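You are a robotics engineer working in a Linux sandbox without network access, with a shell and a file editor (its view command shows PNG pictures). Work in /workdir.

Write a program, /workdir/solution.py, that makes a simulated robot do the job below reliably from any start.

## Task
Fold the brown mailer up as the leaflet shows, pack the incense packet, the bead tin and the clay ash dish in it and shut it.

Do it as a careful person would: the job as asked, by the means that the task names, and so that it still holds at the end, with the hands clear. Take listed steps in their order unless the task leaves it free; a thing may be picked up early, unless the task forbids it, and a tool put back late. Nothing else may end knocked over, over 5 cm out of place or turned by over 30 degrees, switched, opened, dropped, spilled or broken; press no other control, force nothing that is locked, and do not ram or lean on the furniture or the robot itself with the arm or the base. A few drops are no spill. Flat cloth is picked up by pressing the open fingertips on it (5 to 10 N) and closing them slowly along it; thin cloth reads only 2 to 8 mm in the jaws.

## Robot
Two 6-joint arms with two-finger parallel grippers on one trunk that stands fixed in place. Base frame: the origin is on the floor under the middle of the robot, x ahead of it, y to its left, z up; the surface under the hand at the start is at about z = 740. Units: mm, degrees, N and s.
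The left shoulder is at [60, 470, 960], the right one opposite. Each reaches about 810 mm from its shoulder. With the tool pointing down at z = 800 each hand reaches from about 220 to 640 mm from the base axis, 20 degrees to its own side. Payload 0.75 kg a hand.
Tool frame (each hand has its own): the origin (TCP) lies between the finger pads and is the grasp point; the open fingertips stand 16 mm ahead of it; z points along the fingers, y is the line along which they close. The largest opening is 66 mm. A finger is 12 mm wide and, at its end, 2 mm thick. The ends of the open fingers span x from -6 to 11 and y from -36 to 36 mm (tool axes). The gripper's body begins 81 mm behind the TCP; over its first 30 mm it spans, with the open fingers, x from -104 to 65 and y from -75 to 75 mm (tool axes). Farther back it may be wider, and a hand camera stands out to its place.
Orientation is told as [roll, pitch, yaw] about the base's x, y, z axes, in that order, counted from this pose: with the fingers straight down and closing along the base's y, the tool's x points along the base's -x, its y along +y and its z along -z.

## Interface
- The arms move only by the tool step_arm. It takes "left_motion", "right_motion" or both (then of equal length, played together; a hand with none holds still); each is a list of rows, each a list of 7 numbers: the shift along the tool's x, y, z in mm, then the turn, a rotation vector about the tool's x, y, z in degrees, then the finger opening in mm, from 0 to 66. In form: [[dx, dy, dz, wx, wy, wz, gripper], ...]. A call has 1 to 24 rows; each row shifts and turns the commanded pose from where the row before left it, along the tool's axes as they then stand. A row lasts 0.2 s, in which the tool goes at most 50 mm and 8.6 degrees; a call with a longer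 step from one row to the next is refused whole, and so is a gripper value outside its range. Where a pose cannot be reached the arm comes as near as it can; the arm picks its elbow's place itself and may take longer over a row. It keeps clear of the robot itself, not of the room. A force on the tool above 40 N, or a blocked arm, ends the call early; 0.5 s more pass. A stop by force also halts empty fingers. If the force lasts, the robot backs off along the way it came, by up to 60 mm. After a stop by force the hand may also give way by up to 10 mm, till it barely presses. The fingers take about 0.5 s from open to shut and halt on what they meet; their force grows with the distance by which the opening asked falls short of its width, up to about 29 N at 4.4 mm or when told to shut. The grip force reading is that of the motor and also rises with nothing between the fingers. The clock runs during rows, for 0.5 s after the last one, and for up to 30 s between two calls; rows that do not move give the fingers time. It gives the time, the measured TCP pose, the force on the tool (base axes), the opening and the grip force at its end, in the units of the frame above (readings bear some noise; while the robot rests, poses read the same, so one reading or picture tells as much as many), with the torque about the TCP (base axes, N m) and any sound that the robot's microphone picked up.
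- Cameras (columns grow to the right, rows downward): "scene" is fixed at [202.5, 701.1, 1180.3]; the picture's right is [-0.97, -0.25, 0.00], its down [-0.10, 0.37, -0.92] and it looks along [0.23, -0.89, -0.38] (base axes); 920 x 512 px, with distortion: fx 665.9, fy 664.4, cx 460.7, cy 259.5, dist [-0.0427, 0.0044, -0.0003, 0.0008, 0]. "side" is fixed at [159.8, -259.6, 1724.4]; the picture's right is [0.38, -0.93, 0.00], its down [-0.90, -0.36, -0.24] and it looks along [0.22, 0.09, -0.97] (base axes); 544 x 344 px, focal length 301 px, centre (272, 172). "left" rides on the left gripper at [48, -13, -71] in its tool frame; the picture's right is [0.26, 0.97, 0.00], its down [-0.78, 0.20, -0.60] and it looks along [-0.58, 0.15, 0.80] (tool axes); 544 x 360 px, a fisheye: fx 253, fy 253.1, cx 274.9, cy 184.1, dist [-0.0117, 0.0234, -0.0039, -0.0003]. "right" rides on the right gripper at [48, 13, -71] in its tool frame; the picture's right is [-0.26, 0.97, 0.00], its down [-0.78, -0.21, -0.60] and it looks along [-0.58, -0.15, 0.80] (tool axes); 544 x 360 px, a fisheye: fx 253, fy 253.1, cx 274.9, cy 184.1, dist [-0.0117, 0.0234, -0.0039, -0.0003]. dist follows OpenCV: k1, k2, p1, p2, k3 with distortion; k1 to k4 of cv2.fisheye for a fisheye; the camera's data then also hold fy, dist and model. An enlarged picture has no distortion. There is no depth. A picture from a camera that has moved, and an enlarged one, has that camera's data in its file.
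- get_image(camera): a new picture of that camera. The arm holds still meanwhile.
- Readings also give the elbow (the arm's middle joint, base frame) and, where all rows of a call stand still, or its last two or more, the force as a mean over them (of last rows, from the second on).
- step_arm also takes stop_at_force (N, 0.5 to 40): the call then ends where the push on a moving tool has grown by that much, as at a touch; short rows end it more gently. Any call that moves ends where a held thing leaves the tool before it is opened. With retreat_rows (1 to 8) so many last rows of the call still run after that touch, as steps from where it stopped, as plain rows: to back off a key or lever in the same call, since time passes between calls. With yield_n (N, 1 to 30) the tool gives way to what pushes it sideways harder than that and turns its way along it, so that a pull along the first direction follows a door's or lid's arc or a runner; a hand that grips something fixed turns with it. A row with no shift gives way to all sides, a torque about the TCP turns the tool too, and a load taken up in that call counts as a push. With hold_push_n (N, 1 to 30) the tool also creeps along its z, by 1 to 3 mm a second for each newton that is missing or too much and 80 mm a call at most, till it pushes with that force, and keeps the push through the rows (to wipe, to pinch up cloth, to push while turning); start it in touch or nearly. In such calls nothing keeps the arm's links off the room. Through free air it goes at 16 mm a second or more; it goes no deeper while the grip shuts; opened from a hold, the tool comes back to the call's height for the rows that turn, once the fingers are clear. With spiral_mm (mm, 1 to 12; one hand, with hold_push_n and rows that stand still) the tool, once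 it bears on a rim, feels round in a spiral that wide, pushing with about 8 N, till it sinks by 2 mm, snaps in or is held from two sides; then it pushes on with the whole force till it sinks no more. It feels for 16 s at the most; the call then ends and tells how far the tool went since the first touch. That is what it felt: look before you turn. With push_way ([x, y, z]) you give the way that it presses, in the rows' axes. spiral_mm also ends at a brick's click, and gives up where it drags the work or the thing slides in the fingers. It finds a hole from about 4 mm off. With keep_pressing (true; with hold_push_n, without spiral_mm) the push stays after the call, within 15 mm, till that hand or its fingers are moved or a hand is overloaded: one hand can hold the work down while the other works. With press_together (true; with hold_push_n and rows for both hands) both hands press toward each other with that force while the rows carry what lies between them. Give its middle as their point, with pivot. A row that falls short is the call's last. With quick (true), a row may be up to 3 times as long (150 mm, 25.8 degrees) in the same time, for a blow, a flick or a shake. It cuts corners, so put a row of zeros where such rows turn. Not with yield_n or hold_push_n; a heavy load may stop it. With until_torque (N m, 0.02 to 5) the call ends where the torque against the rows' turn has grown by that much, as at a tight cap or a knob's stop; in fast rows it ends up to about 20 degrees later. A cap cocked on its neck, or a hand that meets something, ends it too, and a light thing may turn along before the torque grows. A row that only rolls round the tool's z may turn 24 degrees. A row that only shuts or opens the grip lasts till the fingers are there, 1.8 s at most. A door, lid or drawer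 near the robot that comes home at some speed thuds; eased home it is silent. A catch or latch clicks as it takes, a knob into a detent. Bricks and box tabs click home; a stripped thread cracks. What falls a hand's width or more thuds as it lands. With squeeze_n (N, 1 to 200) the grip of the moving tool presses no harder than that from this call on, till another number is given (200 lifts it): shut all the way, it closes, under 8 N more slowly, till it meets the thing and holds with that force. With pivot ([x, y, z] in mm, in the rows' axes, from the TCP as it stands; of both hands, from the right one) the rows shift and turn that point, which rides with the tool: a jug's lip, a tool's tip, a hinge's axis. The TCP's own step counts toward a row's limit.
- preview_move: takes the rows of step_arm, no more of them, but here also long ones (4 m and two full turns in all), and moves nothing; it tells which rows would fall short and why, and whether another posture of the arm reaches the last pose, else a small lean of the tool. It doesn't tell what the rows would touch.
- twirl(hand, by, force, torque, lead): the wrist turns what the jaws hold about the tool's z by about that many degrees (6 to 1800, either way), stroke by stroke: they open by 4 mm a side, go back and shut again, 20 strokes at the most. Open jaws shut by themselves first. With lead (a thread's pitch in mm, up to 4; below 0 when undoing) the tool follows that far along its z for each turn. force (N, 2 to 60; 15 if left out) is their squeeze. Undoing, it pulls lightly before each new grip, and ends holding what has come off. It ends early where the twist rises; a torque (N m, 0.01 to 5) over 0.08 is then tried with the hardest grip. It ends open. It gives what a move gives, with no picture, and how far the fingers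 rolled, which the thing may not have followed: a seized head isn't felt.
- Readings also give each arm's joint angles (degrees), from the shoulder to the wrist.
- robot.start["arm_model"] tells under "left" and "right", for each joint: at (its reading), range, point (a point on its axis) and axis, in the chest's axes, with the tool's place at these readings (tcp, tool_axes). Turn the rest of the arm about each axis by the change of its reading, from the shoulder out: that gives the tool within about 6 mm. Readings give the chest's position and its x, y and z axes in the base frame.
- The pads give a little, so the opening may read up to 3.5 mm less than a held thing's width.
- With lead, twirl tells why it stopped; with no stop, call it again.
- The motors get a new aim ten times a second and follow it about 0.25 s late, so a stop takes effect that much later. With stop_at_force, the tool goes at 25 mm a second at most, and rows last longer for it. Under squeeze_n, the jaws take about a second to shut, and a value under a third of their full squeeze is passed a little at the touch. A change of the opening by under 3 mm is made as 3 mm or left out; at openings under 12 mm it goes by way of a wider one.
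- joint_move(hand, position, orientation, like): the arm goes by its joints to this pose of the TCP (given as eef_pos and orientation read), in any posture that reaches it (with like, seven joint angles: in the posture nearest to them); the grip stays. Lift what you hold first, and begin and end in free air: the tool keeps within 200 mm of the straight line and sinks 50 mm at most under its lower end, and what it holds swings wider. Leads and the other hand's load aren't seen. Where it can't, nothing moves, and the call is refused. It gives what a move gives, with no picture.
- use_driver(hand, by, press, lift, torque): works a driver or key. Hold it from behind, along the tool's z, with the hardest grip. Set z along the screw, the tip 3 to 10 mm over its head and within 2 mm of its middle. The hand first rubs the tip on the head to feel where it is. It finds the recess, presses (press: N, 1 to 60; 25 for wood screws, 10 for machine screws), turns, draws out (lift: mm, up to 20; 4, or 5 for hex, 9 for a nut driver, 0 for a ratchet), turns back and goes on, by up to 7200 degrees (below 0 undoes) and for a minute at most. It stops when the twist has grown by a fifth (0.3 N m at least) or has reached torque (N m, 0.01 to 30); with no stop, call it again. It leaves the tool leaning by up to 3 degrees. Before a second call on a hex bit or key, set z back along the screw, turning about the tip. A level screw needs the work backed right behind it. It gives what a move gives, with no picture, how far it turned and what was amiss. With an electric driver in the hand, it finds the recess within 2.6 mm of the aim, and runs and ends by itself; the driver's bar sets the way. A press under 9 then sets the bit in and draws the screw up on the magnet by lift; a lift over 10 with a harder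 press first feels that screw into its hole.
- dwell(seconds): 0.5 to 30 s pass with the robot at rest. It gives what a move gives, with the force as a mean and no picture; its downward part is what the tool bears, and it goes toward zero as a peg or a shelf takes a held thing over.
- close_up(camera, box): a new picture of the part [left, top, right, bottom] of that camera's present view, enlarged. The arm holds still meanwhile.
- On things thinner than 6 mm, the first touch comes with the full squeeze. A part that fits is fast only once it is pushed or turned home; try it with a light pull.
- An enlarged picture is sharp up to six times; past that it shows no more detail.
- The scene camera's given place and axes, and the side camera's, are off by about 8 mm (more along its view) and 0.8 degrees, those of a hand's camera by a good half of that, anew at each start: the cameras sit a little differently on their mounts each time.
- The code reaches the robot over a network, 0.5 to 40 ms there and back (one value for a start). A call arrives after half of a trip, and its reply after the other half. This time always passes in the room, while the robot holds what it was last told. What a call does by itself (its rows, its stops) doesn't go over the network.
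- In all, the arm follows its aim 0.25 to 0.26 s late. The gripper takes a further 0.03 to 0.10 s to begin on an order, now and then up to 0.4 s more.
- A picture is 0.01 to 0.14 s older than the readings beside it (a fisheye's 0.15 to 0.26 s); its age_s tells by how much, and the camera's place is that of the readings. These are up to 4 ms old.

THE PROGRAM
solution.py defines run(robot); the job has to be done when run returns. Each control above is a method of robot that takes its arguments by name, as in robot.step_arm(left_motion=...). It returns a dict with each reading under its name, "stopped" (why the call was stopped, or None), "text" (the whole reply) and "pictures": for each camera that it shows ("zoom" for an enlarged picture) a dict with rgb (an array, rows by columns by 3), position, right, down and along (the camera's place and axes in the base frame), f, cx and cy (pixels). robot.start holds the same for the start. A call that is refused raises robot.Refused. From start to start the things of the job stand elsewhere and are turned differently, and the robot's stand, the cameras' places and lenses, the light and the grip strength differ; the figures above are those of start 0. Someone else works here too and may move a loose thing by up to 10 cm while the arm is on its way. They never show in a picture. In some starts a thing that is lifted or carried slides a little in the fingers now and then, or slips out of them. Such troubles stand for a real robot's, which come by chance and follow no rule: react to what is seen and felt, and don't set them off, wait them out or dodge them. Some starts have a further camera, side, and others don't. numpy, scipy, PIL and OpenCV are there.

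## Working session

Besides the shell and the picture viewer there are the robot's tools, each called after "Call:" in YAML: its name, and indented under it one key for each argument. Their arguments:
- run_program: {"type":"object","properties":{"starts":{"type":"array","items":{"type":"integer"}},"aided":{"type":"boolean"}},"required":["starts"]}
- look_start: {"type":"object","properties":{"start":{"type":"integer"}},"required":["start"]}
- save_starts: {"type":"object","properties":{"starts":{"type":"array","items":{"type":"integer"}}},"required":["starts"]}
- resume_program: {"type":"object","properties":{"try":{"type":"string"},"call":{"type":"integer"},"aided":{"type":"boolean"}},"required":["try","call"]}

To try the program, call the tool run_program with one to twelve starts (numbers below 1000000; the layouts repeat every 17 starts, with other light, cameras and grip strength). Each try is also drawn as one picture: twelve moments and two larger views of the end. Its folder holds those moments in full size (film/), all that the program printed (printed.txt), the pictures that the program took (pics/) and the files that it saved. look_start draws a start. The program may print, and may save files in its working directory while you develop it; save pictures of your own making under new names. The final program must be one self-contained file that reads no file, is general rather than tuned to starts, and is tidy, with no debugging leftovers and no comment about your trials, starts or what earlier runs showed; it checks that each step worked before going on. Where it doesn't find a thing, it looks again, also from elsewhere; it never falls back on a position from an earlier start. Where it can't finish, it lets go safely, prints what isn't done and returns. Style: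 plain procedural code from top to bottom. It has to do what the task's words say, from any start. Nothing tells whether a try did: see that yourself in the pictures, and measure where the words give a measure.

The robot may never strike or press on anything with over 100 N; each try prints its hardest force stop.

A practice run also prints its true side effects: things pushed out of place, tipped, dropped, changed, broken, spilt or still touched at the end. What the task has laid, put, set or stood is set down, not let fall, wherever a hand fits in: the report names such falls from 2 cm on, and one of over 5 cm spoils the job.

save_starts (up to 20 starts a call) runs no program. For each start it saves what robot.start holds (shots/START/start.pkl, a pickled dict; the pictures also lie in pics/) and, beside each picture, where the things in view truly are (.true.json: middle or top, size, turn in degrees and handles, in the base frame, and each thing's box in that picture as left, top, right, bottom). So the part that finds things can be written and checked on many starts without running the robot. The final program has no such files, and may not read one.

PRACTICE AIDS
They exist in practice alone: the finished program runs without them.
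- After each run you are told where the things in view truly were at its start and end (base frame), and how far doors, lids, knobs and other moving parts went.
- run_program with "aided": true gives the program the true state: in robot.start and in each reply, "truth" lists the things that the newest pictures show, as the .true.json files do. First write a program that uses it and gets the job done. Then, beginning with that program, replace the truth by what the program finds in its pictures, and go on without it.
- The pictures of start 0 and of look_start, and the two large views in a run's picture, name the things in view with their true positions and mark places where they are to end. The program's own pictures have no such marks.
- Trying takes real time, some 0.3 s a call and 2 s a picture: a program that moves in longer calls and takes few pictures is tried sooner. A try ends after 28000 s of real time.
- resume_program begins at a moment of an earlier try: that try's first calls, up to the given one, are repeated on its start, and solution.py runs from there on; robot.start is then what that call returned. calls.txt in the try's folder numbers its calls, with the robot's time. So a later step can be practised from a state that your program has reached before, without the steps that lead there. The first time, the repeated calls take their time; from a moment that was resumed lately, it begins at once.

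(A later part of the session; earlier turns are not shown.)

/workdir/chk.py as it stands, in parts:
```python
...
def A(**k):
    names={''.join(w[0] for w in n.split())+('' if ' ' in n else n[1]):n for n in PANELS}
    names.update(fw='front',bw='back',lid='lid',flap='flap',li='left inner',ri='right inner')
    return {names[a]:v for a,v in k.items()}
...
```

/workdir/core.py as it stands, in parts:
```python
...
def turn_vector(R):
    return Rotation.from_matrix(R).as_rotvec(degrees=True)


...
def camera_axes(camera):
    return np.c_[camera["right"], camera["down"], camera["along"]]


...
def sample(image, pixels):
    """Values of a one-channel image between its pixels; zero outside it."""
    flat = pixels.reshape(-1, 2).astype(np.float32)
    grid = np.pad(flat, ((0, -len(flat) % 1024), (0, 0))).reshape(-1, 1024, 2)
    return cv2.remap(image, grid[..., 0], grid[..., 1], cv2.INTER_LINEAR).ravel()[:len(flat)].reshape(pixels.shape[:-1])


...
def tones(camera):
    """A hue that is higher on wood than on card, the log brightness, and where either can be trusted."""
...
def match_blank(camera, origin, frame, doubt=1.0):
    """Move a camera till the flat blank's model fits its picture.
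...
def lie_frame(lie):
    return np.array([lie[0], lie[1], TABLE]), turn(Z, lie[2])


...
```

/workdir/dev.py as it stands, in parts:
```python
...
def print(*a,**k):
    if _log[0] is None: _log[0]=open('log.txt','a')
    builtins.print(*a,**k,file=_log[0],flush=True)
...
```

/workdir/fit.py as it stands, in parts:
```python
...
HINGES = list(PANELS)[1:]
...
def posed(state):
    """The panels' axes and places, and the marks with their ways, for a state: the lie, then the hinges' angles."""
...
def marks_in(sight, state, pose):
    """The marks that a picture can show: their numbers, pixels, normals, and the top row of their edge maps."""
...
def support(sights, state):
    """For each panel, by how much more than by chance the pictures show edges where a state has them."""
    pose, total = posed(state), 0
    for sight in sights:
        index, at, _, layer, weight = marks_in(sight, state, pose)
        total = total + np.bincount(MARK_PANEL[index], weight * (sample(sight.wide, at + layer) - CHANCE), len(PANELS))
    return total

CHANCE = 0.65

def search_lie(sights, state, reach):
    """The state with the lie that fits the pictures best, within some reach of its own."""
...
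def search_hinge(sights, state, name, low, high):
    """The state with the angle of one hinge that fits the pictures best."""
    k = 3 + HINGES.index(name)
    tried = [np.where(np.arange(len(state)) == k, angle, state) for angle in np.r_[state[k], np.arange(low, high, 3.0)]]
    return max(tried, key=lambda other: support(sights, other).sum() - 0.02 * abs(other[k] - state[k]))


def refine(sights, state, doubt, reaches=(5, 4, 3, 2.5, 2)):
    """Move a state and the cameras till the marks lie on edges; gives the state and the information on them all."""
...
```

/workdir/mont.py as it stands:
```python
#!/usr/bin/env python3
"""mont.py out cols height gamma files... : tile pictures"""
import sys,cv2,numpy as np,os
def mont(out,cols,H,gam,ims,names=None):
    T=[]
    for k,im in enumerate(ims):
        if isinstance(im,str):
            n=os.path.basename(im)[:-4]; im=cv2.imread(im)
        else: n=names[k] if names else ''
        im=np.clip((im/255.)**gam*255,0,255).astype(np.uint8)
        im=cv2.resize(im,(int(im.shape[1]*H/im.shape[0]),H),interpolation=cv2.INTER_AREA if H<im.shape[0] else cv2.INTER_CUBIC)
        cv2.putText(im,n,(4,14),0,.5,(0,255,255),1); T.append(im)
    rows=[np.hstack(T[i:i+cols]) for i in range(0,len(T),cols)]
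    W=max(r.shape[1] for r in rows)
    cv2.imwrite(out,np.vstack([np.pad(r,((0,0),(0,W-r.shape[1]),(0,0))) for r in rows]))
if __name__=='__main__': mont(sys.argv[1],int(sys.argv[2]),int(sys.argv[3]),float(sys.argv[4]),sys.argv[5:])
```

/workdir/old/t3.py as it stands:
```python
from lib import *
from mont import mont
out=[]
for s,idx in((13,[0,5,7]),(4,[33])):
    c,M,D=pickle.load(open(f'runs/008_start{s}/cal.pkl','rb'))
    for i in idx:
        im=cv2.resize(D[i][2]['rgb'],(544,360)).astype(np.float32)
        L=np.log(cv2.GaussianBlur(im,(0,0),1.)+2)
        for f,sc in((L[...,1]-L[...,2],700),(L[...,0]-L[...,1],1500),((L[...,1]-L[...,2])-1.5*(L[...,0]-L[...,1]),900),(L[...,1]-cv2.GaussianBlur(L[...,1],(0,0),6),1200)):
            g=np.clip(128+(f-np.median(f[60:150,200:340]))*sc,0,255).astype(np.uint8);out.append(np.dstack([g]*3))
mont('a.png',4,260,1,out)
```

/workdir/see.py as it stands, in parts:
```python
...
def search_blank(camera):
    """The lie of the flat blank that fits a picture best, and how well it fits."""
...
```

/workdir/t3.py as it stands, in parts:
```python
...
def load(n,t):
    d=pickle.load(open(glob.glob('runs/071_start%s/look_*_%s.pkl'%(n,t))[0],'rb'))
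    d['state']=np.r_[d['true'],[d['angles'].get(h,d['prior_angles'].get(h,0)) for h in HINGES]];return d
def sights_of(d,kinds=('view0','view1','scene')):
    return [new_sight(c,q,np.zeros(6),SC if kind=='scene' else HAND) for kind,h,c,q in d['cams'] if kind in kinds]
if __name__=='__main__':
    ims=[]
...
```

View /workdir/a.png

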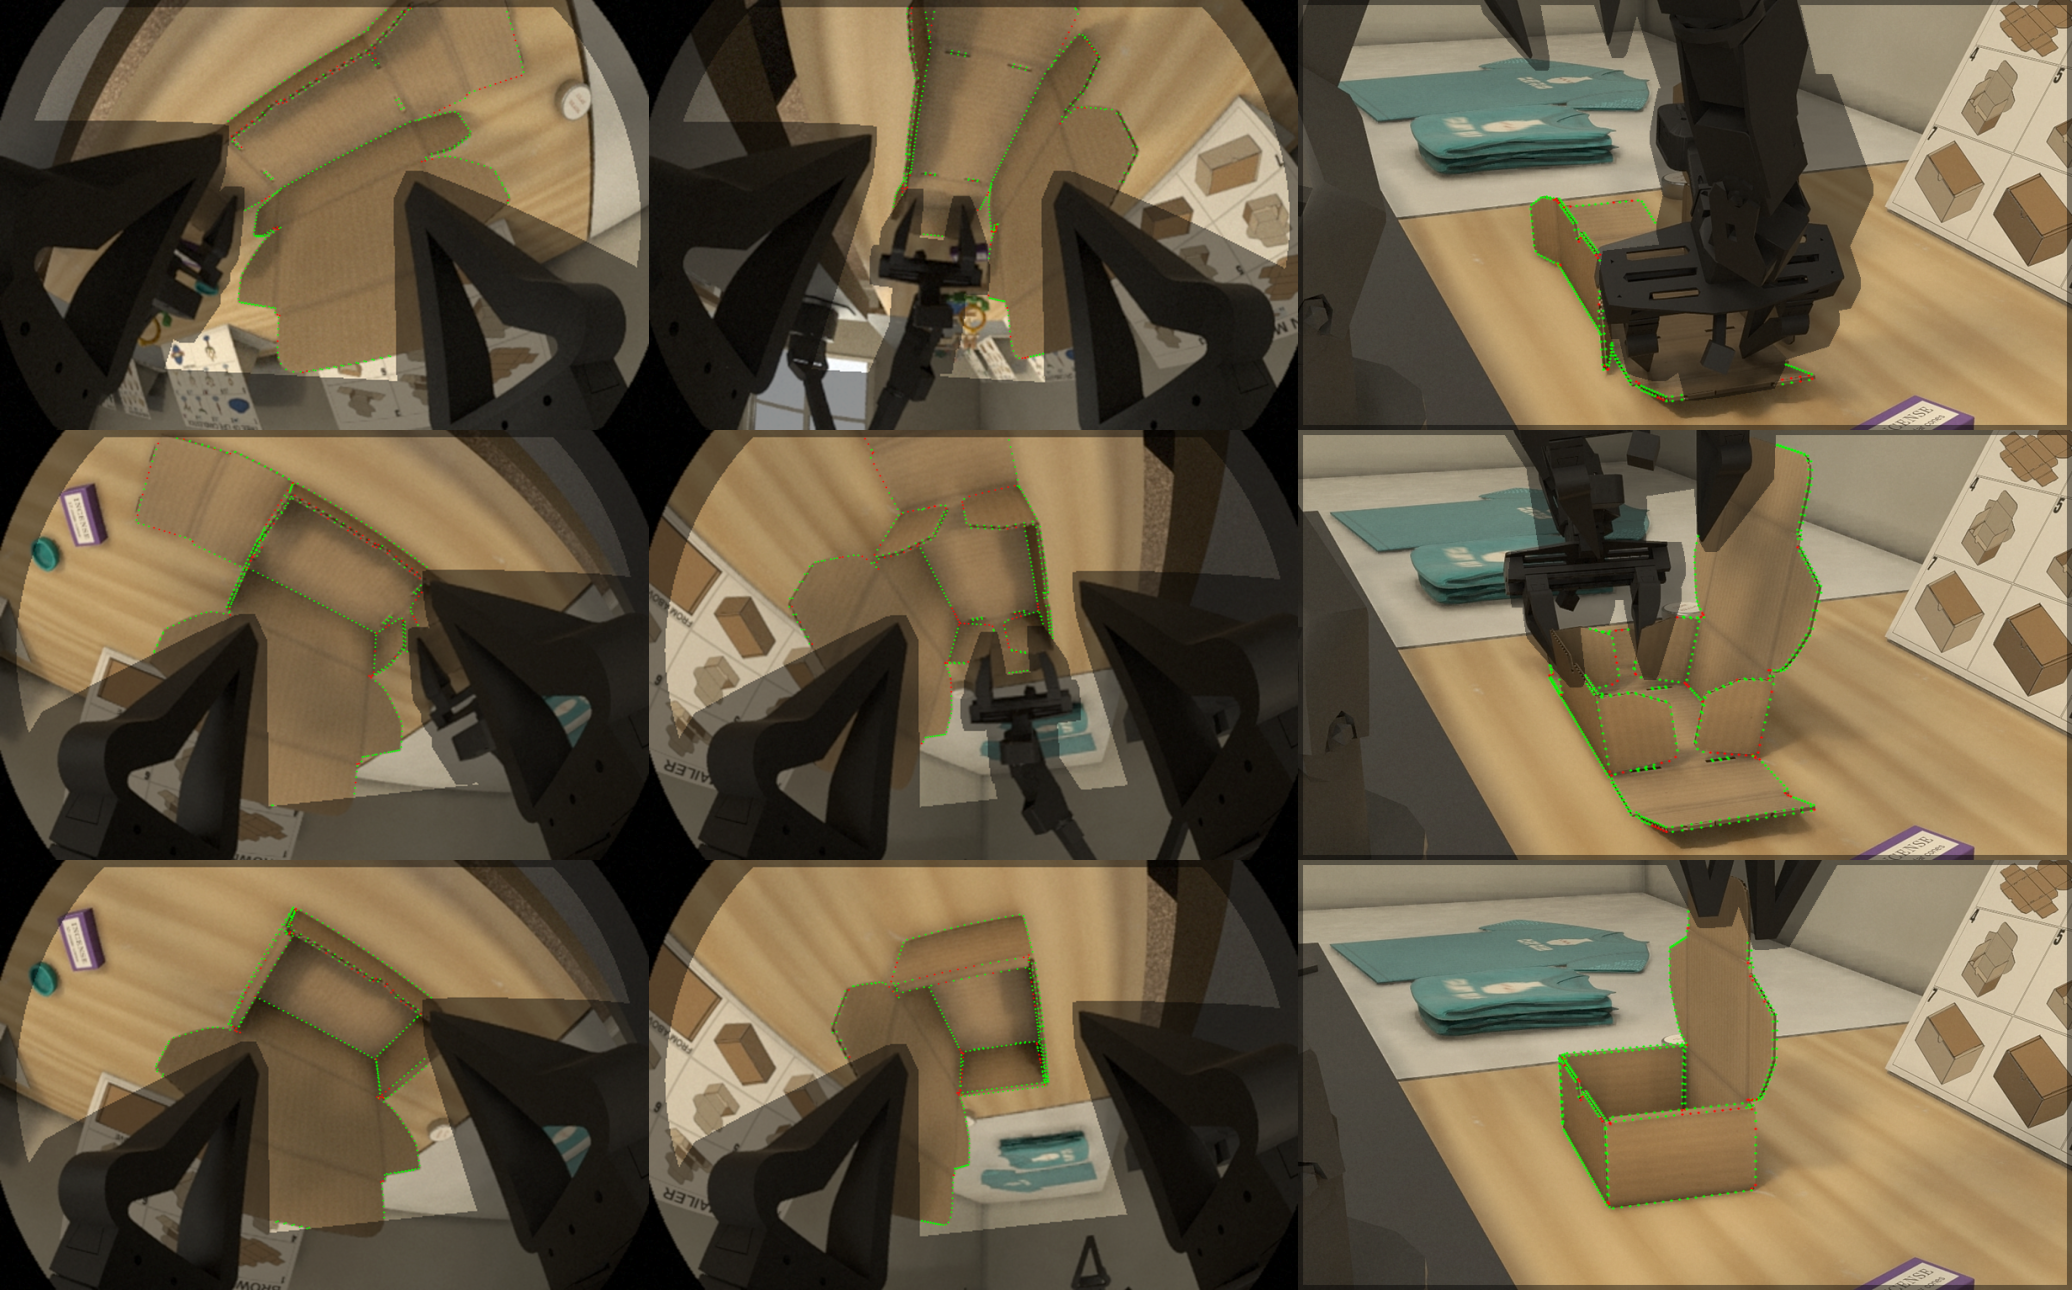

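```bash
cd /workdir; cat > t4.py <<'EOF'
from t3 import *
import fit
U={'loose':['front','back','left inner','right inner'],'lifted':['front','back'],'walls':['back','front'],'lears':['left front ear','left back ear'],'ears':['right front ear','right back ear'],
 'leftraised':['left outer','left top'],'rightraised':['right outer','right top'],'leftwing':['left wing'],'rightwing':['right wing'],'flap':['flap'],'shut':['lid']}
def match(S,st,unsure):
    st=search_lie(S,st,20)
    for n in unsure: st=search_hinge(S,st,n,-21,130)
    if unsure: st=search_lie(S,st,20)
    st,I=refine(S,st,np.r_[5,5,2,np.ones(16)*6],(6,5,4))
    for n in unsure: st=search_hinge(S,st,n,-21,130)
    return refine(S,st,np.r_[5,5,2,np.ones(16)*6],(4,3,2.5,2))
if __name__=='__main__':
  rng=np.random.default_rng(0)
  for n in sys.argv[1:]:
    for f in sorted(glob.glob('runs/071_start%s/look_*.pkl'%n)):
        t=f.split('_')[-1][:-4];d=load(n,t);S=sights_of(d,('view0','view1'));t0=time.time()
        st=d['state']+np.r_[rng.uniform(-1,1,3)*[15,15,4],rng.normal(size=16)*2.5]
        for h in U.get(t,[]): st[3+HINGES.index(h)]+=rng.uniform(-40,40)
        st,I=match(S,st,U.get(t,[]));e=st-d['state'];sd=np.sqrt(np.diag(np.linalg.inv(I)))
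        sup=support(S,st).sum();cnt=sum(marks_in(s,st,posed(st))[4].sum() for s in S)
        print(n,t.ljust(11),e[:3],'%.2f'%(sup/cnt),' '.join('%s=%.0f(%.0f)'%(''.join(w[0] for w in h.split()) if ' ' in h else h,x,s) for h,x,s in zip(HINGES,e[3:],sd[3:]) if abs(x)>4),'%.1fs'%(time.time()-t0))
EOF
export OMP_NUM_THREADS=1 OPENBLAS_NUM_THREADS=1; (python3 t4.py 5 0 9 > o1.txt &  python3 t4.py 14 2 12 > o2.txt; wait); cat o1.txt o2.txt
```

```text
5 loose       [-0.1  1.1 -0.8] 0.60 li=20(5) ri=94(4) 0.7s
5 lifted      [-0.5  0.8 -0.1] 0.62 lt=5(5) li=4(5) 0.4s
5 walls       [-0.   1.7 -0. ] 0.73 lo=5(2) 0.4s
5 lears       [-1.1  1.3  0.2] 0.72 lo=5(2) 0.4s
5 swap        [ 0.   0.5 -0.2] 0.68  0.1s
5 ears        [-0.4  1.7 -0.4] 0.67 ro=6(2) 0.4s
5 floor       [-0.2  1.5 -0.1] 0.69 lt=4(5) li=5(5) rfe=-6(6) 0.1s
5 squared     [-0.4  2.   0.2] 0.73 lt=4(5) ro=-6(6) 0.1s
5 leftraised  [ 0.5  0.8 -0. ] 0.76 lo=5(1) ro=-5(6) 0.4s
5 lseated     [-0.3  1.1 -0.5] 0.71 lt=-5(5) ro=5(2) 0.1s
5 rightraised [ 0.1  0.9 -0.1] 0.78 li=-5(4) 0.4s
5 box         [0.1 0.8 0.3] 0.66 lfe=-6(1) lbe=4(1) li=6(4) rfe=-5(2) rbe=-5(1) rt=-5(4) 0.1s
5 packet      [-0.4  1.4  0.2] 0.70 lbe=-6(1) rbe=5(2) 0.1s
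5 tin         [-0.2  0.6  0.3] 0.67 lbe=-6(1) lt=4(4) li=4(4) rfe=-4(1) rbe=-4(1) 0.1s
5 dish        [-0.4  0.9  0.2] 0.68 lfe=-6(1) lbe=-5(2) rfe=6(1) rbe=6(1) 0.1s
5 leftheld    [-0.3  0.7  0.3] 0.74  0.1s
5 leftwing    [-0.3  0.9  0.2] 0.71 rfe=6(1) rbe=-4(1) 0.5s
5 rightheld   [ 0.2  1.4 -0.2] 0.69 lt=-4(4) rfe=-5(1) rbe=6(2) ri=4(5) 0.1s
5 rightwing   [0.2 1.2 0.3] 0.69 lbe=-7(2) rfe=6(2) rbe=6(1) 0.5s
5 top         [-0.   1.2  0.2] 0.68  0.1s
5 flap        [ 1.5 -0.   0.6] 0.69 lfe=-5(2) lbe=8(2) li=-4(4) 0.3s
5 shut        [0.5 1.6 0.4] 0.73 lid=-5(1) rfe=8(3) rbe=8(3) ro=7(1) 0.6s
0 loose       [-1.6 -0.7 -0.4] 0.57 lfe=7(3) lt=4(5) li=12(5) ri=90(4) 0.6s
0 lifted      [-0.5 -1.2 -0.4] 0.60 lw=-8(5) 0.4s
0 walls       [-1.5  0.5  0. ] 0.65  0.4s
0 lears       [-0.8 -0.4 -0.5] 0.68  0.4s
9 loose       [ 0.5 -0.9  1. ] 0.62 lfe=4(5) li=14(5) rt=4(5) ri=88(4) 0.7s
9 lifted      [ 0.6 -0.1  1.1] 0.63  0.4s
9 walls       [0.5 0.5 1. ] 0.65 flap=10(4) lw=-5(3) 0.3s
9 lears       [0.3 0.2 1.1] 0.64 lbe=4(2) 0.4s
9 swap        [-0.1  0.3  0. ] 0.67  0.1s
9 ears        [ 1.   1.7 -0.1] 0.68 rfe=5(5) 0.4s
9 floor       [0.4 0.4 0.8] 0.50  0.1s
9 squared     [0.9 0.2 0.8] 0.50  0.1s
9 leftraised  [1.2 2.8 0.4] 0.55 lbe=5(1) lo=9(1) lt=-23(4) li=8(4) 0.4s
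14 loose       [0.3 0.2 0.7] 0.57 li=21(5) ri=94(4) 0.7s
14 lifted      [ 0.  -0.2  0.3] 0.60 lid=-6(3) lt=4(5) lw=4(3) ri=-4(5) rw=8(4) 0.4s
14 walls       [0.5 0.3 0.3] 0.73 lo=6(2) 0.4s
14 lears       [0.8 0.6 0.5] 0.72  0.4s
14 swap        [ 0.2 -0.4  0.1] 0.73  0.1s
14 ears        [ 0.1  0.4 -0.1] 0.73  0.4s
14 floor       [0.  0.3 0.7] 0.71 lt=5(5) li=5(5) rfe=-6(6) 0.1s
14 squared     [0.7 0.4 0.8] 0.73 ro=-6(6) 0.1s
14 leftraised  [0.8 0.9 0.4] 0.77 lo=5(1) ro=-5(6) 0.4s
14 lseated     [-0.1  0.5 -0.1] 0.75 lt=-6(5) 0.1s
14 rightraised [ 1.  -0.1  0.3] 0.78 li=-5(4) ro=4(1) 0.4s
14 box         [-0.7 -0.7  0.4] 0.69 lfe=5(1) lbe=5(1) li=8(4) rbe=-5(1) 0.1s
14 packet      [0.  0.8 0.2] 0.71 lbe=-6(1) rbe=6(1) 0.1s
14 tin         [-0.1  0.3  0.4] 0.69 lfe=5(2) lbe=-6(1) li=5(4) rfe=-6(1) rbe=-6(1) 0.1s
14 dish        [-0.5  0.2  0.3] 0.68 lfe=-5(1) lbe=-4(1) 0.1s
14 leftheld    [1.2 0.4 1. ] 0.71 rbe=6(4) 0.1s
14 leftwing    [-0.1  0.4  0.3] 0.69 lbe=-5(1) rbe=-5(1) 0.5s
14 rightheld   [ 0.2 -0.2  0.1] 0.70 lt=-4(4) rfe=-6(1) 0.1s
14 rightwing   [-0.2 -0.5  0.4] 0.69 lfe=-6(1) lbe=-6(1) rfe=5(1) rbe=5(1) 0.5s
14 top         [-0.1 -0.5  0.4] 0.68  0.1s
14 flap        [ 1.1 -0.3  0.3] 0.69 flap=6(1) lbe=8(1) rw=-5(4) 0.3s
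14 shut        [ 1.4  0.3 -0. ] 0.69 lfe=-7(1) lbe=-6(1) lo=9(1) rfe=9(3) rbe=7(3) ro=8(1) 0.6s
2 loose       [-1.2  1.1  0.5] 0.58 lfe=6(3) lbe=5(3) li=24(4) ri=88(4) 0.6s
2 lifted      [-1.9  0.4  0.6] 0.65 lw=-8(5) 0.4s
2 walls       [-1.2  0.9  0.8] 0.77  0.4s
2 lears       [-0.4  1.2  1. ] 0.75  0.4s
2 swap        [1.1 0.3 0.5] 0.71 lbe=-4(2) 0.1s
2 ears        [0.5 0.8 0.1] 0.72 lbe=-5(2) 0.4s
2 floor       [0.1 1.1 1. ] 0.73  0.1s
2 squared     [-1.1  1.3  0.5] 0.76  0.1s
2 leftraised  [-0.7  0.9  0. ] 0.65 lo=-16(1) lt=43(4) 0.4s
12 loose       [-1.   0.2  0.2] 0.69 lt=-7(5) li=20(5) rt=-5(5) ri=95(4) 0.7s
12 lifted      [-1.6  0.2  1. ] 0.70  0.4s
12 walls       [-1.2 -0.6  1.1] 0.71 lfe=4(5) lo=4(2) 0.4s
12 lears       [-1.3 -1.1  1.1] 0.71 flap=-4(4) lo=4(2) lt=5(5) 0.4s
12 swap        [-1.1 -1.5  0.1] 0.69 rfe=5(5) ro=4(2) rt=-4(5) 0.1s
12 ears        [-1.2  0.1 -0.1] 0.70 lo=4(4) lt=5(6) rfe=4(5) ro=5(2) 0.4s
12 floor       [-1.4 -0.   1. ] 0.59 ro=4(6) 0.1s
12 squared     [-0.4  0.3  1.2] 0.56  0.1s
12 leftraised  [0.4 0.1 0.8] 0.56 lt=15(4) li=-14(4) 0.4s
```

```bash
cd /workdir; cat > t5.py <<'EOF'
from t3 import *
rng=np.random.default_rng(0)
for n,t in [(5,'walls'),(5,'box'),(0,'loose'),(14,'ears'),(2,'lifted'),(12,'floor'),(14,'shut')]:
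    d=load(n,t);S=sights_of(d,('view0','view1'));st,I=refine(S,d['state'],np.r_[2,2,1,np.ones(16)*2])
    def vals(st):
        o=[]
        for s in S:
            i,at,ac,l,w=marks_in(s,st,posed(st));o.append(np.c_[sample(s.wide,at+l),sample(s.strong,at+l),sample(s.maps,at+l)])
        return np.concatenate(o)
    a=vals(st);b=np.concatenate([vals(st+np.r_[rng.choice([-1,1],2)*rng.uniform(8,25,2),0,np.zeros(16)]) for k in range(8)])
    for k,nm in enumerate(('wide','strong','maps')): print(n,t,nm,np.percentile(a[:,k],[10,25,50,75]).round(2).tolist(),np.percentile(b[:,k],[25,50,75,90]).round(2).tolist())
EOF
python3 t5.py
```

```text
5 walls wide [1.04, 1.37, 1.48, 1.49] [0.34, 0.51, 0.77, 1.18]
5 walls strong [0.43, 0.87, 1.37, 1.5] [0.04, 0.17, 0.37, 0.64]
5 walls maps [1.17, 2.15, 3.58, 5.84] [0.3, 0.5, 0.89, 1.6]
5 box wide [1.01, 1.38, 1.48, 1.49] [0.34, 0.52, 0.76, 1.2]
5 box strong [0.3, 0.84, 1.46, 1.5] [0.03, 0.18, 0.4, 0.66]
5 box maps [1.19, 2.4, 4.27, 6.66] [0.34, 0.66, 1.14, 1.89]
0 loose wide [0.52, 0.86, 1.45, 1.49] [0.15, 0.27, 0.53, 0.98]
0 loose strong [0.16, 0.44, 1.12, 1.48] [0.0, 0.05, 0.19, 0.49]
0 loose maps [0.44, 0.76, 1.67, 2.78] [0.11, 0.19, 0.41, 0.96]
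14 ears wide [1.06, 1.39, 1.48, 1.49] [0.25, 0.44, 0.65, 1.02]
14 ears strong [0.29, 0.81, 1.39, 1.5] [0.02, 0.15, 0.35, 0.57]
14 ears maps [0.97, 1.81, 3.11, 4.84] [0.21, 0.41, 0.76, 1.26]
2 lifted wide [0.75, 1.16, 1.44, 1.49] [0.21, 0.36, 0.55, 1.12]
2 lifted strong [0.16, 0.47, 1.02, 1.49] [0.02, 0.13, 0.29, 0.54]
2 lifted maps [0.56, 1.06, 1.99, 4.25] [0.17, 0.31, 0.56, 1.18]
12 floor wide [0.72, 1.1, 1.44, 1.49] [0.23, 0.36, 0.59, 0.91]
12 floor strong [0.17, 0.52, 1.03, 1.4] [0.0, 0.08, 0.22, 0.41]
12 floor maps [0.42, 0.99, 1.81, 2.59] [0.17, 0.27, 0.44, 0.82]
14 shut wide [1.11, 1.43, 1.49, 1.5] [0.21, 0.39, 0.87, 1.39]
14 shut strong [0.4, 0.87, 1.47, 1.5] [0.02, 0.15, 0.36, 0.75]
14 shut maps [1.43, 2.67, 4.81, 9.35] [0.19, 0.43, 0.99, 2.62]
```

```bash
cd /workdir; sed -i 's/^CHANCE = 0.65/CHANCE = 1.0/' fit.py; for n in 9 14 2 12; do head -9 runs/071_start$n/log.txt | cut -c1-220; done; ls runs/071_start9/pics | head -30; head -40 runs/071_start9/calls.txt | cut -c1-150
```

```text
    survey 1
    survey 7
lie [ 321.9 -187.4  -73.9] off [ 0.9 -4.4  0.1] yaw0 [ 321.9 -187.4  -73.9]
== mark cal call 36 t 59.1
    [('bead tin', array([416., 122.]), 0.93), ('incense packet', array([ 479., -415.]), 0.69), ('clay ash dish', array([ 572., -317.]), 0.78)]
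   seen bead tin [430. 134.] 0.86 err [8. 2.] 15
   seen bead tin [428. 133.] 0.87 err [6. 1.] 15
lie [347.   12.7 -90.6] off [-1.  -1.3 -0.6] yaw0 [ 320.2 -184.4  -73.7]
== mark drag call 87 t 126.8
    survey 7
    survey 7
lie [ 366.8   58.8 -110.1] off [ 0.8 -1.2 -0.1] yaw0 [ 366.8   58.8 -110.1]
== mark cal call 36 t 56.3
    [('bead tin', array([436., 344.]), 0.92), ('incense packet', array([ 390., -275.]), 0.77), ('clay ash dish', array([ 468., -223.]), 0.84)]
   seen incense packet [ 330. -273.] 0.58 err [37. -3.] 1
   seen incense packet [ 293. -271.] 0.69 err [ 0. -1.] -0
   seen incense packet [ 292. -272.] 0.79 err [-1. -2.] 1
   seen clay ash dish [ 466. -225.] 0.93 err [ 0. -2.] 9
    survey 7
    survey 7
lie [361.4  90.9 -79.3] off [ 0.4 -4.1 -0.3] yaw0 [361.4  90.9 -79.3]
== mark cal call 36 t 55.0
    [('bead tin', array([434., 371.]), 0.91), ('clay ash dish', array([ 540., -129.]), 0.7), ('incense packet', array([ 424., -226.]), 0.63)]
   seen incense packet [ 426. -228.] 0.78 err [ 0. -5.] 1
lie [361.4  51.5 -88.4] off [ 0.4 -4.5 -0.4] yaw0 [361.1  91.  -79.3]
== mark drag call 85 t 117.3
[146 t228] loose moved [-2.  1. -1.] tilt 0 front=22 back=36 li=14 ri=15
    survey 7
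    survey 8
lie [ 357.7 -145.2  -96.9] off [ 0.7 -0.2  0.1] yaw0 [ 357.7 -145.2  -96.9]
== mark cal call 36 t 54.9
    [('bead tin', array([403., 169.]), 0.93), ('incense packet', array([ 309., -462.]), 0.71), ('clay ash dish', array([ 499., -411.]), 0.75)]
   seen bead tin [404. 170.] 0.89 err [-1.  2.] 18
lie [362.2   4.4 -92.2] off [ 0.2  0.4 -0.2] yaw0 [ 357.7 -145.2  -96.9]
== mark drag call 85 t 119.9
   [123] SHORT ['left hand out of reach, approached as far as the arm can: row 1 (row 1: joint 2 at its end (1 is at the shoulder); short by 12.0 mm and 0.0 degrees)']
000_left.json
000_left.png
000_right.json
000_right.png
000_scene.json
000_scene.png
000_side.json
000_side.png
004_left.json
004_left.png
006_left.json
006_left.png
009_left.json
009_left.png
011_left.json
011_left.png
014_left.json
014_left.png
016_left.json
016_left.png
019_left.json
019_left.png
021_left.json
021_left.png
025_right.json
025_right.png
028_right.json
028_right.png
030_right.json
030_right.png
1 3.2 s step_arm
2 6.4 s step_arm
3 6.4 s get_image
4 10.4 s step_arm
5 10.4 s get_image
6 13.8 s step_arm
7 13.8 s get_image
8 16.6 s step_arm
9 16.6 s get_image
10 20.2 s step_arm
11 20.2 s get_image
12 23.9 s step_arm
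13 23.9 s get_image
14 27.7 s step_arm
15 27.7 s get_image
16 30.4 s step_arm
17 30.4 s get_image
18 33.3 s step_arm
19 35.0 s step_arm
20 35.1 s get_image
21 39.2 s step_arm
22 39.2 s get_image
23 42.6 s step_arm
24 42.7 s get_image
25 44.9 s step_arm
26 44.9 s get_image
27 47.7 s step_arm
28 47.8 s get_image
29 50.5 s step_arm
30 50.6 s get_image
31 53.6 s step_arm
32 53.6 s get_image
33 56.2 s step_arm
34 56.3 s get_image
35 59.1 s step_arm
36 59.4 s get_image
37 61.0 s step_arm
38 61.0 s get_image
39 62.9 s step_arm
40 62.9 s get_image
```

```bash
cd /workdir; python3 mont.py a.png 4 270 0.8 runs/071_start9/pics/0{04,06,09,11,14,16,19,21}_left.png; cat runs/071_start9/pics/004_left.json | head -c 900
```

```text
{"position": [229.1, -58.7, 966.6], "right": [0.1024, 0.9927, -0.0634], "down": [0.7024, -0.0271, 0.7111], "along": [0.7043, -0.1174, -0.7001], "f": 253.0, "cx": 274.9, "cy": 184.1, "fy": 253.1, "dist": [-0.0117, 0.0234, -0.0039, -0.0003], "model": "fisheye", "age_s": 0.197}
```

View /workdir/a.png

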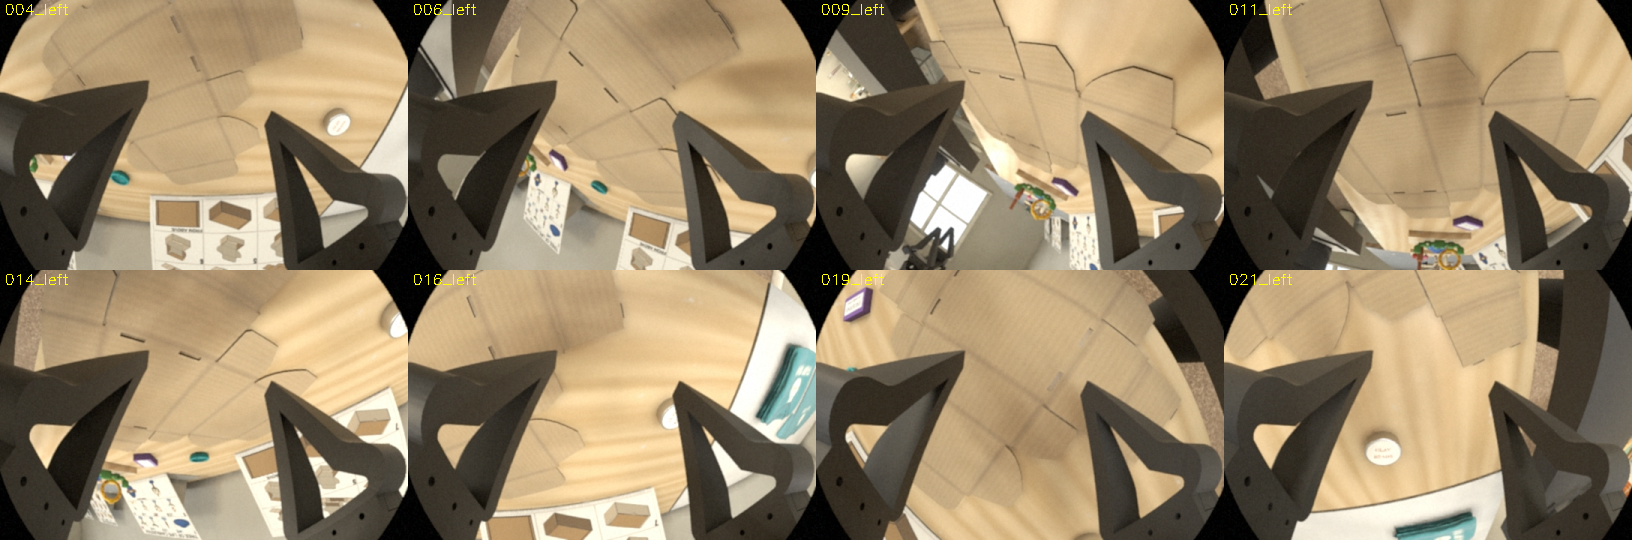

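```bash
cd /workdir; cat > t5.py <<'EOF'
from t3 import *
import json
def cam(f):
    c=json.load(open(f[:-3]+'json'));c={k:np.array(v) if isinstance(v,list) else v for k,v in c.items()};c['rgb']=cv2.imread(f)[:,:,::-1].copy();return c
if __name__=='__main__':
  o,F=lie_frame([321,-183,-74]);ims=[]
  for f in sorted(glob.glob('runs/071_start9/pics/0[0-2]*_left.png'))[1:9]:
    c=cam(f);l,s=search_blank(c);m,I,sh=match_blank(c,o,F,1.0)
    print(f[-12:],l,'%.2f'%s,'share %.2f'%sh,m['position']-c['position'],turn_vector(camera_axes(m)@camera_axes(c).T),tones(c)[2].mean().round(2))
    h,_,g=tones(c);ims+=[np.dstack([np.clip((h-np.median(h[g>0]))*900+128,0,255)*(0.4+.6*g)]*3)]
  mont('a.png',4,270,1,ims,['']*9)
EOF
python3 t5.py
```

```text
004_left.png [ 684. -666.  -57.] 0.17 share 0.51 [7.2 3.5 2.9] [ 0.6  0.9 -0.3] 0.53
006_left.png [ 606. -615.  -57.] 0.17 share 0.51 [6.2 1.2 3.7] [-0.2  0.7  0.3] 0.5
009_left.png [ 567. -582.  -63.] 0.22 share 0.22 [ 6.4 -4.6 18.8] [ 6.2  0.6 -5.4] 0.44
011_left.png [ 576. -609.  -60.] 0.22 share 0.48 [3.1 0.8 1.8] [-0.3  1.2 -0. ] 0.57
014_left.png [ 552. -594.  -66.] 0.18 share 0.51 [5.7 3.4 2.3] [0.5 0.6 0.5] 0.51
016_left.png [ 327. -183.  -72.] 0.13 share 0.42 [ 4.6  4.3 -0.4] [-0.2  0.4 -0.2] 0.51
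019_left.png [ 513. -162.  -30.] 0.11 share 0.50 [6.7 6.6 1.1] [ 0.2  0.7 -0.9] 0.62
021_left.png [ 138. -117.  -93.] 0.08 share 0.35 [5.2 8.8 1.4] [-0.6  1.3 -0.5] 0.45
```

View /workdir/a.png

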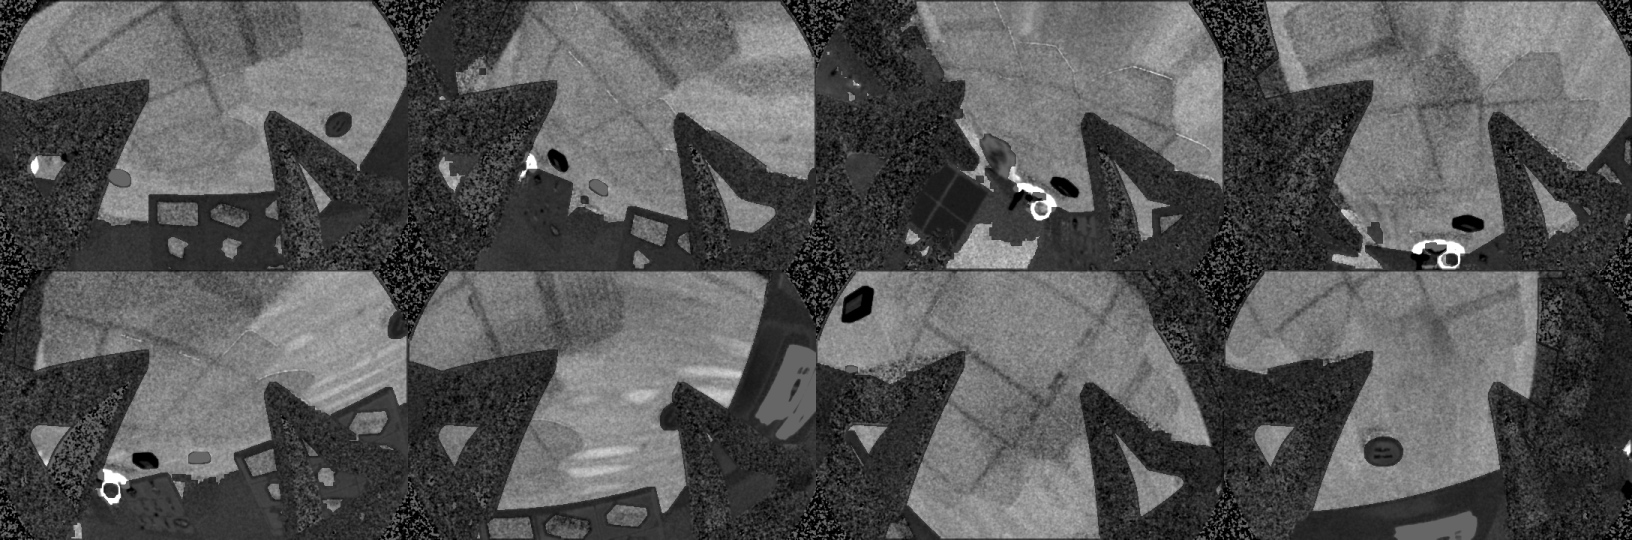

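Call:
save_starts:
  starts: [100,101,102,103,104,105,106,107,108,109,110,111,112,113,114,115,116,117,118,119]

```text
shots/100: start.pkl, pics/000_scene.true.json, pics/000_right.true.json, pics/000_left.true.json, pics/000_side.true.json
shots/101: start.pkl, pics/000_scene.true.json, pics/000_right.true.json, pics/000_left.true.json, pics/000_side.true.json
shots/102: start.pkl, pics/000_scene.true.json, pics/000_right.true.json, pics/000_left.true.json, pics/000_side.true.json
shots/103: start.pkl, pics/000_scene.true.json, pics/000_right.true.json, pics/000_left.true.json, pics/000_side.true.json
shots/104: start.pkl, pics/000_scene.true.json, pics/000_right.true.json, pics/000_left.true.json, pics/000_side.true.json
shots/105: start.pkl, pics/000_scene.true.json, pics/000_right.true.json, pics/000_left.true.json, pics/000_side.true.json
shots/106: start.pkl, pics/000_scene.true.json, pics/000_right.true.json, pics/000_left.true.json, pics/000_side.true.json
shots/107: start.pkl, pics/000_scene.true.json, pics/000_right.true.json, pics/000_left.true.json, pics/000_side.true.json
shots/108: start.pkl, pics/000_scene.true.json, pics/000_right.true.json, pics/000_left.true.json, pics/000_side.true.json
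shots/109: start.pkl, pics/000_scene.true.json, pics/000_right.true.json, pics/000_left.true.json, pics/000_side.true.json
shots/110: start.pkl, pics/000_scene.true.json, pics/000_right.true.json, pics/000_left.true.json, pics/000_side.true.json
shots/111: start.pkl, pics/000_scene.true.json, pics/000_right.true.json, pics/000_left.true.json, pics/000_side.true.json
shots/112: start.pkl, pics/000_scene.true.json, pics/000_right.true.json, pics/000_left.true.json, pics/000_side.true.json
shots/113: start.pkl, pics/000_scene.true.json, pics/000_right.true.json, pics/000_left.true.json, pics/000_side.true.json
shots/114: start.pkl, pics/000_scene.true.json, pics/000_right.true.json, pics/000_left.true.json, pics/000_side.true.json
shots/115: start.pkl, pics/000_scene.true.json, pics/000_right.true.json, pics/000_left.true.json, pics/000_side.true.json
shots/116: start.pkl, pics/000_scene.true.json, pics/000_right.true.json, pics/000_left.true.json, pics/000_side.true.json
shots/117: start.pkl, pics/000_scene.true.json, pics/000_right.true.json, pics/000_left.true.json, pics/000_side.true.json
shots/118: start.pkl, pics/000_scene.true.json, pics/000_right.true.json, pics/000_left.true.json, pics/000_side.true.json
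shots/119: start.pkl, pics/000_scene.true.json, pics/000_right.true.json, pics/000_left.true.json, pics/000_side.true.json
```

```bash
cd /workdir; cat > t5b.py <<'EOF'
from t3 import *
import json
ims=[];nm=[]
for n in range(100,120):
    s=pickle.load(open('shots/%d/start.pkl'%n,'rb'))
    ims.append(cv2.resize(s['pictures']['scene']['rgb'][:,:,::-1],(544,303)));nm.append(str(n))
    if n%2==0: ims.append(cv2.resize(s['pictures']['left']['rgb'][:,:,::-1],(458,303)));nm.append('')
mont('a.png',6,190,1,ims,nm)
EOF
python3 t5b.py; ls shots | tr '\n' ' '
```

```text
0 1 10 100 101 102 103 104 105 106 107 108 109 11 110 111 112 113 114 115 116 117 118 119 12 13 14 15 16 2 3 4 5 6 7 8 9 
```

View /workdir/a.png

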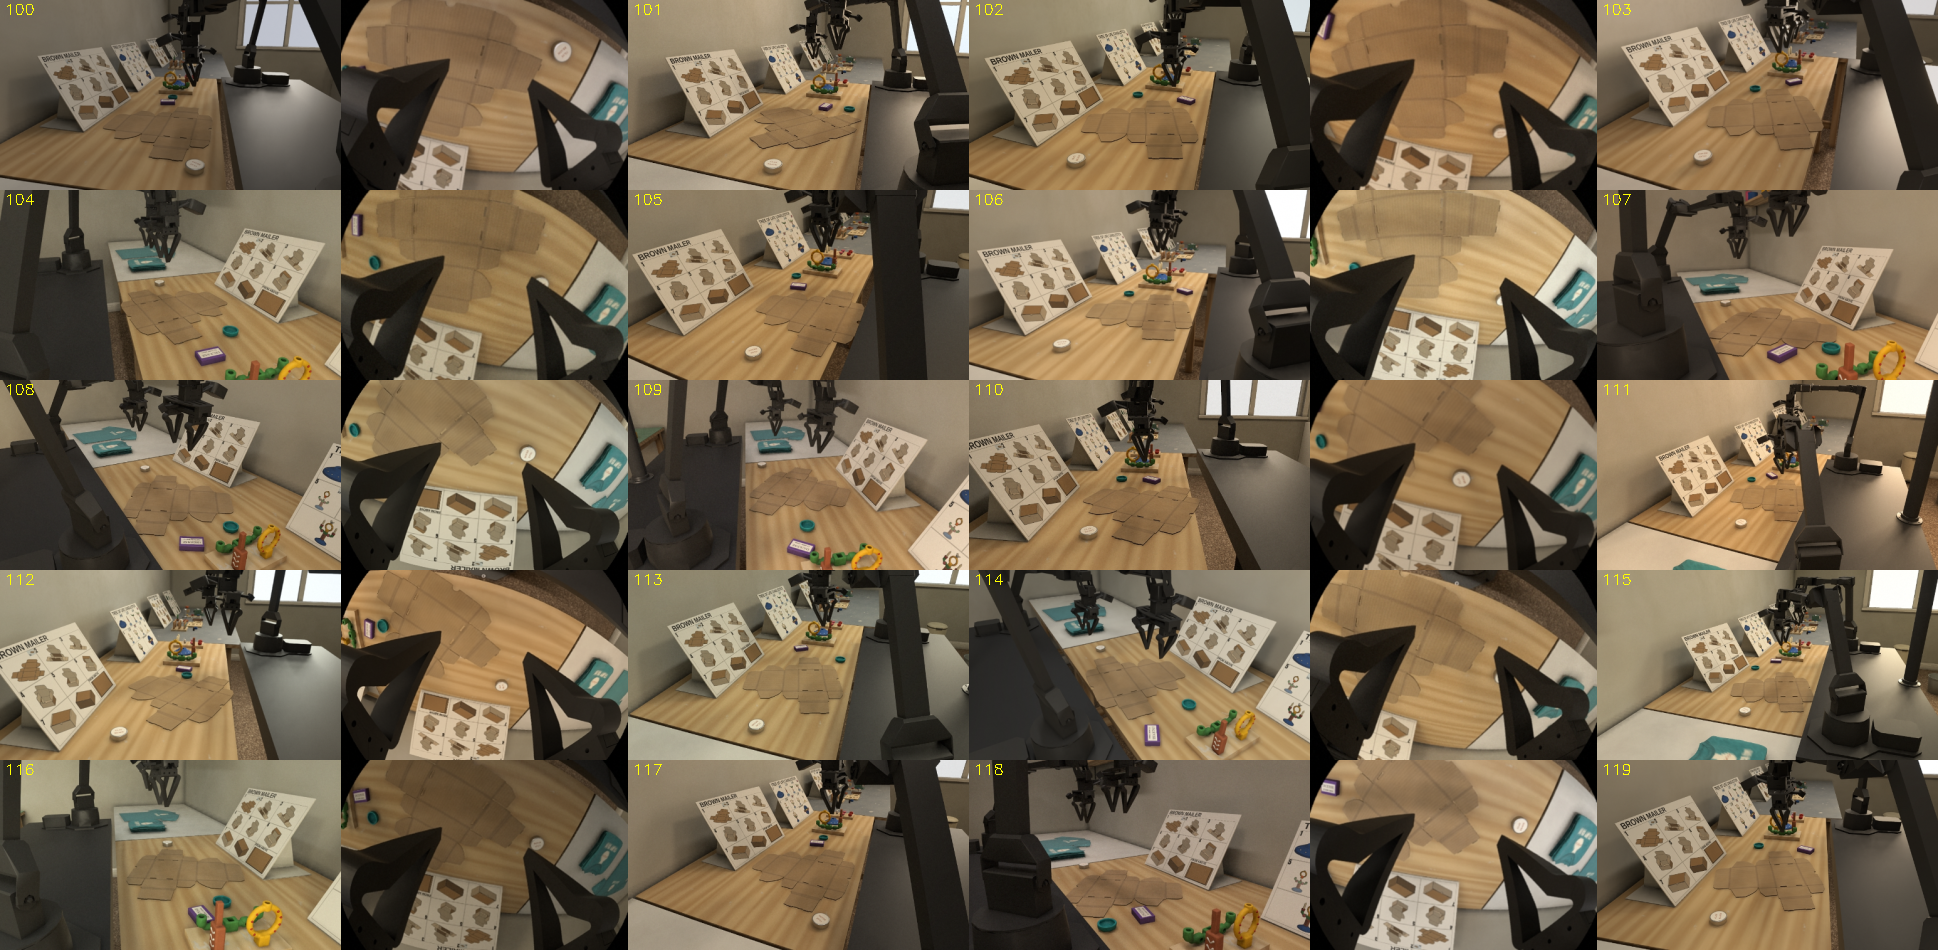

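```bash
cd /workdir; cat > t6.py <<'EOF'
from t5 import *
import core,see
T0=core.tones
def mk(a,b):
    def tones(c):
        h,l,g=T0(c);return b*h+a*l,l,g
    core.tones=see.tones=tones
def truth(n):
    for c in('scene','left','right'):
        t=json.load(open('shots/%d/pics/000_%s.true.json'%(n,c)));t=t if isinstance(t,list) else t['things']
        for x in t:
            if x['name']=='brown mailer': return np.array([*x['centre'][:2],x['yaw']])
if __name__=='__main__':
  N=list(range(17))+list(range(100,120));D={n:pickle.load(open('shots/%d/start.pkl'%n,'rb'))['pictures'] for n in N}
  see.MAP=see.MAP[:,60:-60]
  for a,b in eval(sys.argv[1]):
    mk(a,b)
    for cn in('scene','left'):
        E=[];S=[]
        for n in N:
            l,s=see.search_blank(D[n][cn]);E.append(np.linalg.norm((l-truth(n))[:2]));S.append(s)
        print(a,b,cn,'bad',[(n,int(e)) for n,e in zip(N,E) if e>45],'score',np.percentile(S,[0,10,50]).round(2).tolist(),flush=True)
EOF
export OMP_NUM_THREADS=1 OPENBLAS_NUM_THREADS=1; (python3 t6.py "[(0,1),(.5,1)]" > o1.txt &  python3 t6.py "[(.5,.5),(1,1)]" > o2.txt; wait); cat o1.txt o2.txt
```

```text
0 1 scene bad [(13, 56)] score [0.21, 0.25, 0.45]
0 1 left bad [(9, 234), (105, 329), (106, 231), (111, 509), (112, 276)] score [0.1, 0.14, 0.26]
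0.5 1 scene bad [(101, 46)] score [0.47, 0.57, 0.8]
0.5 1 left bad [] score [0.39, 0.45, 0.59]
0.5 0.5 scene bad [(101, 46)] score [0.42, 0.54, 0.74]
0.5 0.5 left bad [] score [0.37, 0.42, 0.56]
1 1 scene bad [(101, 46)] score [0.48, 0.6, 0.85]
1 1 left bad [] score [0.48, 0.53, 0.66]
```

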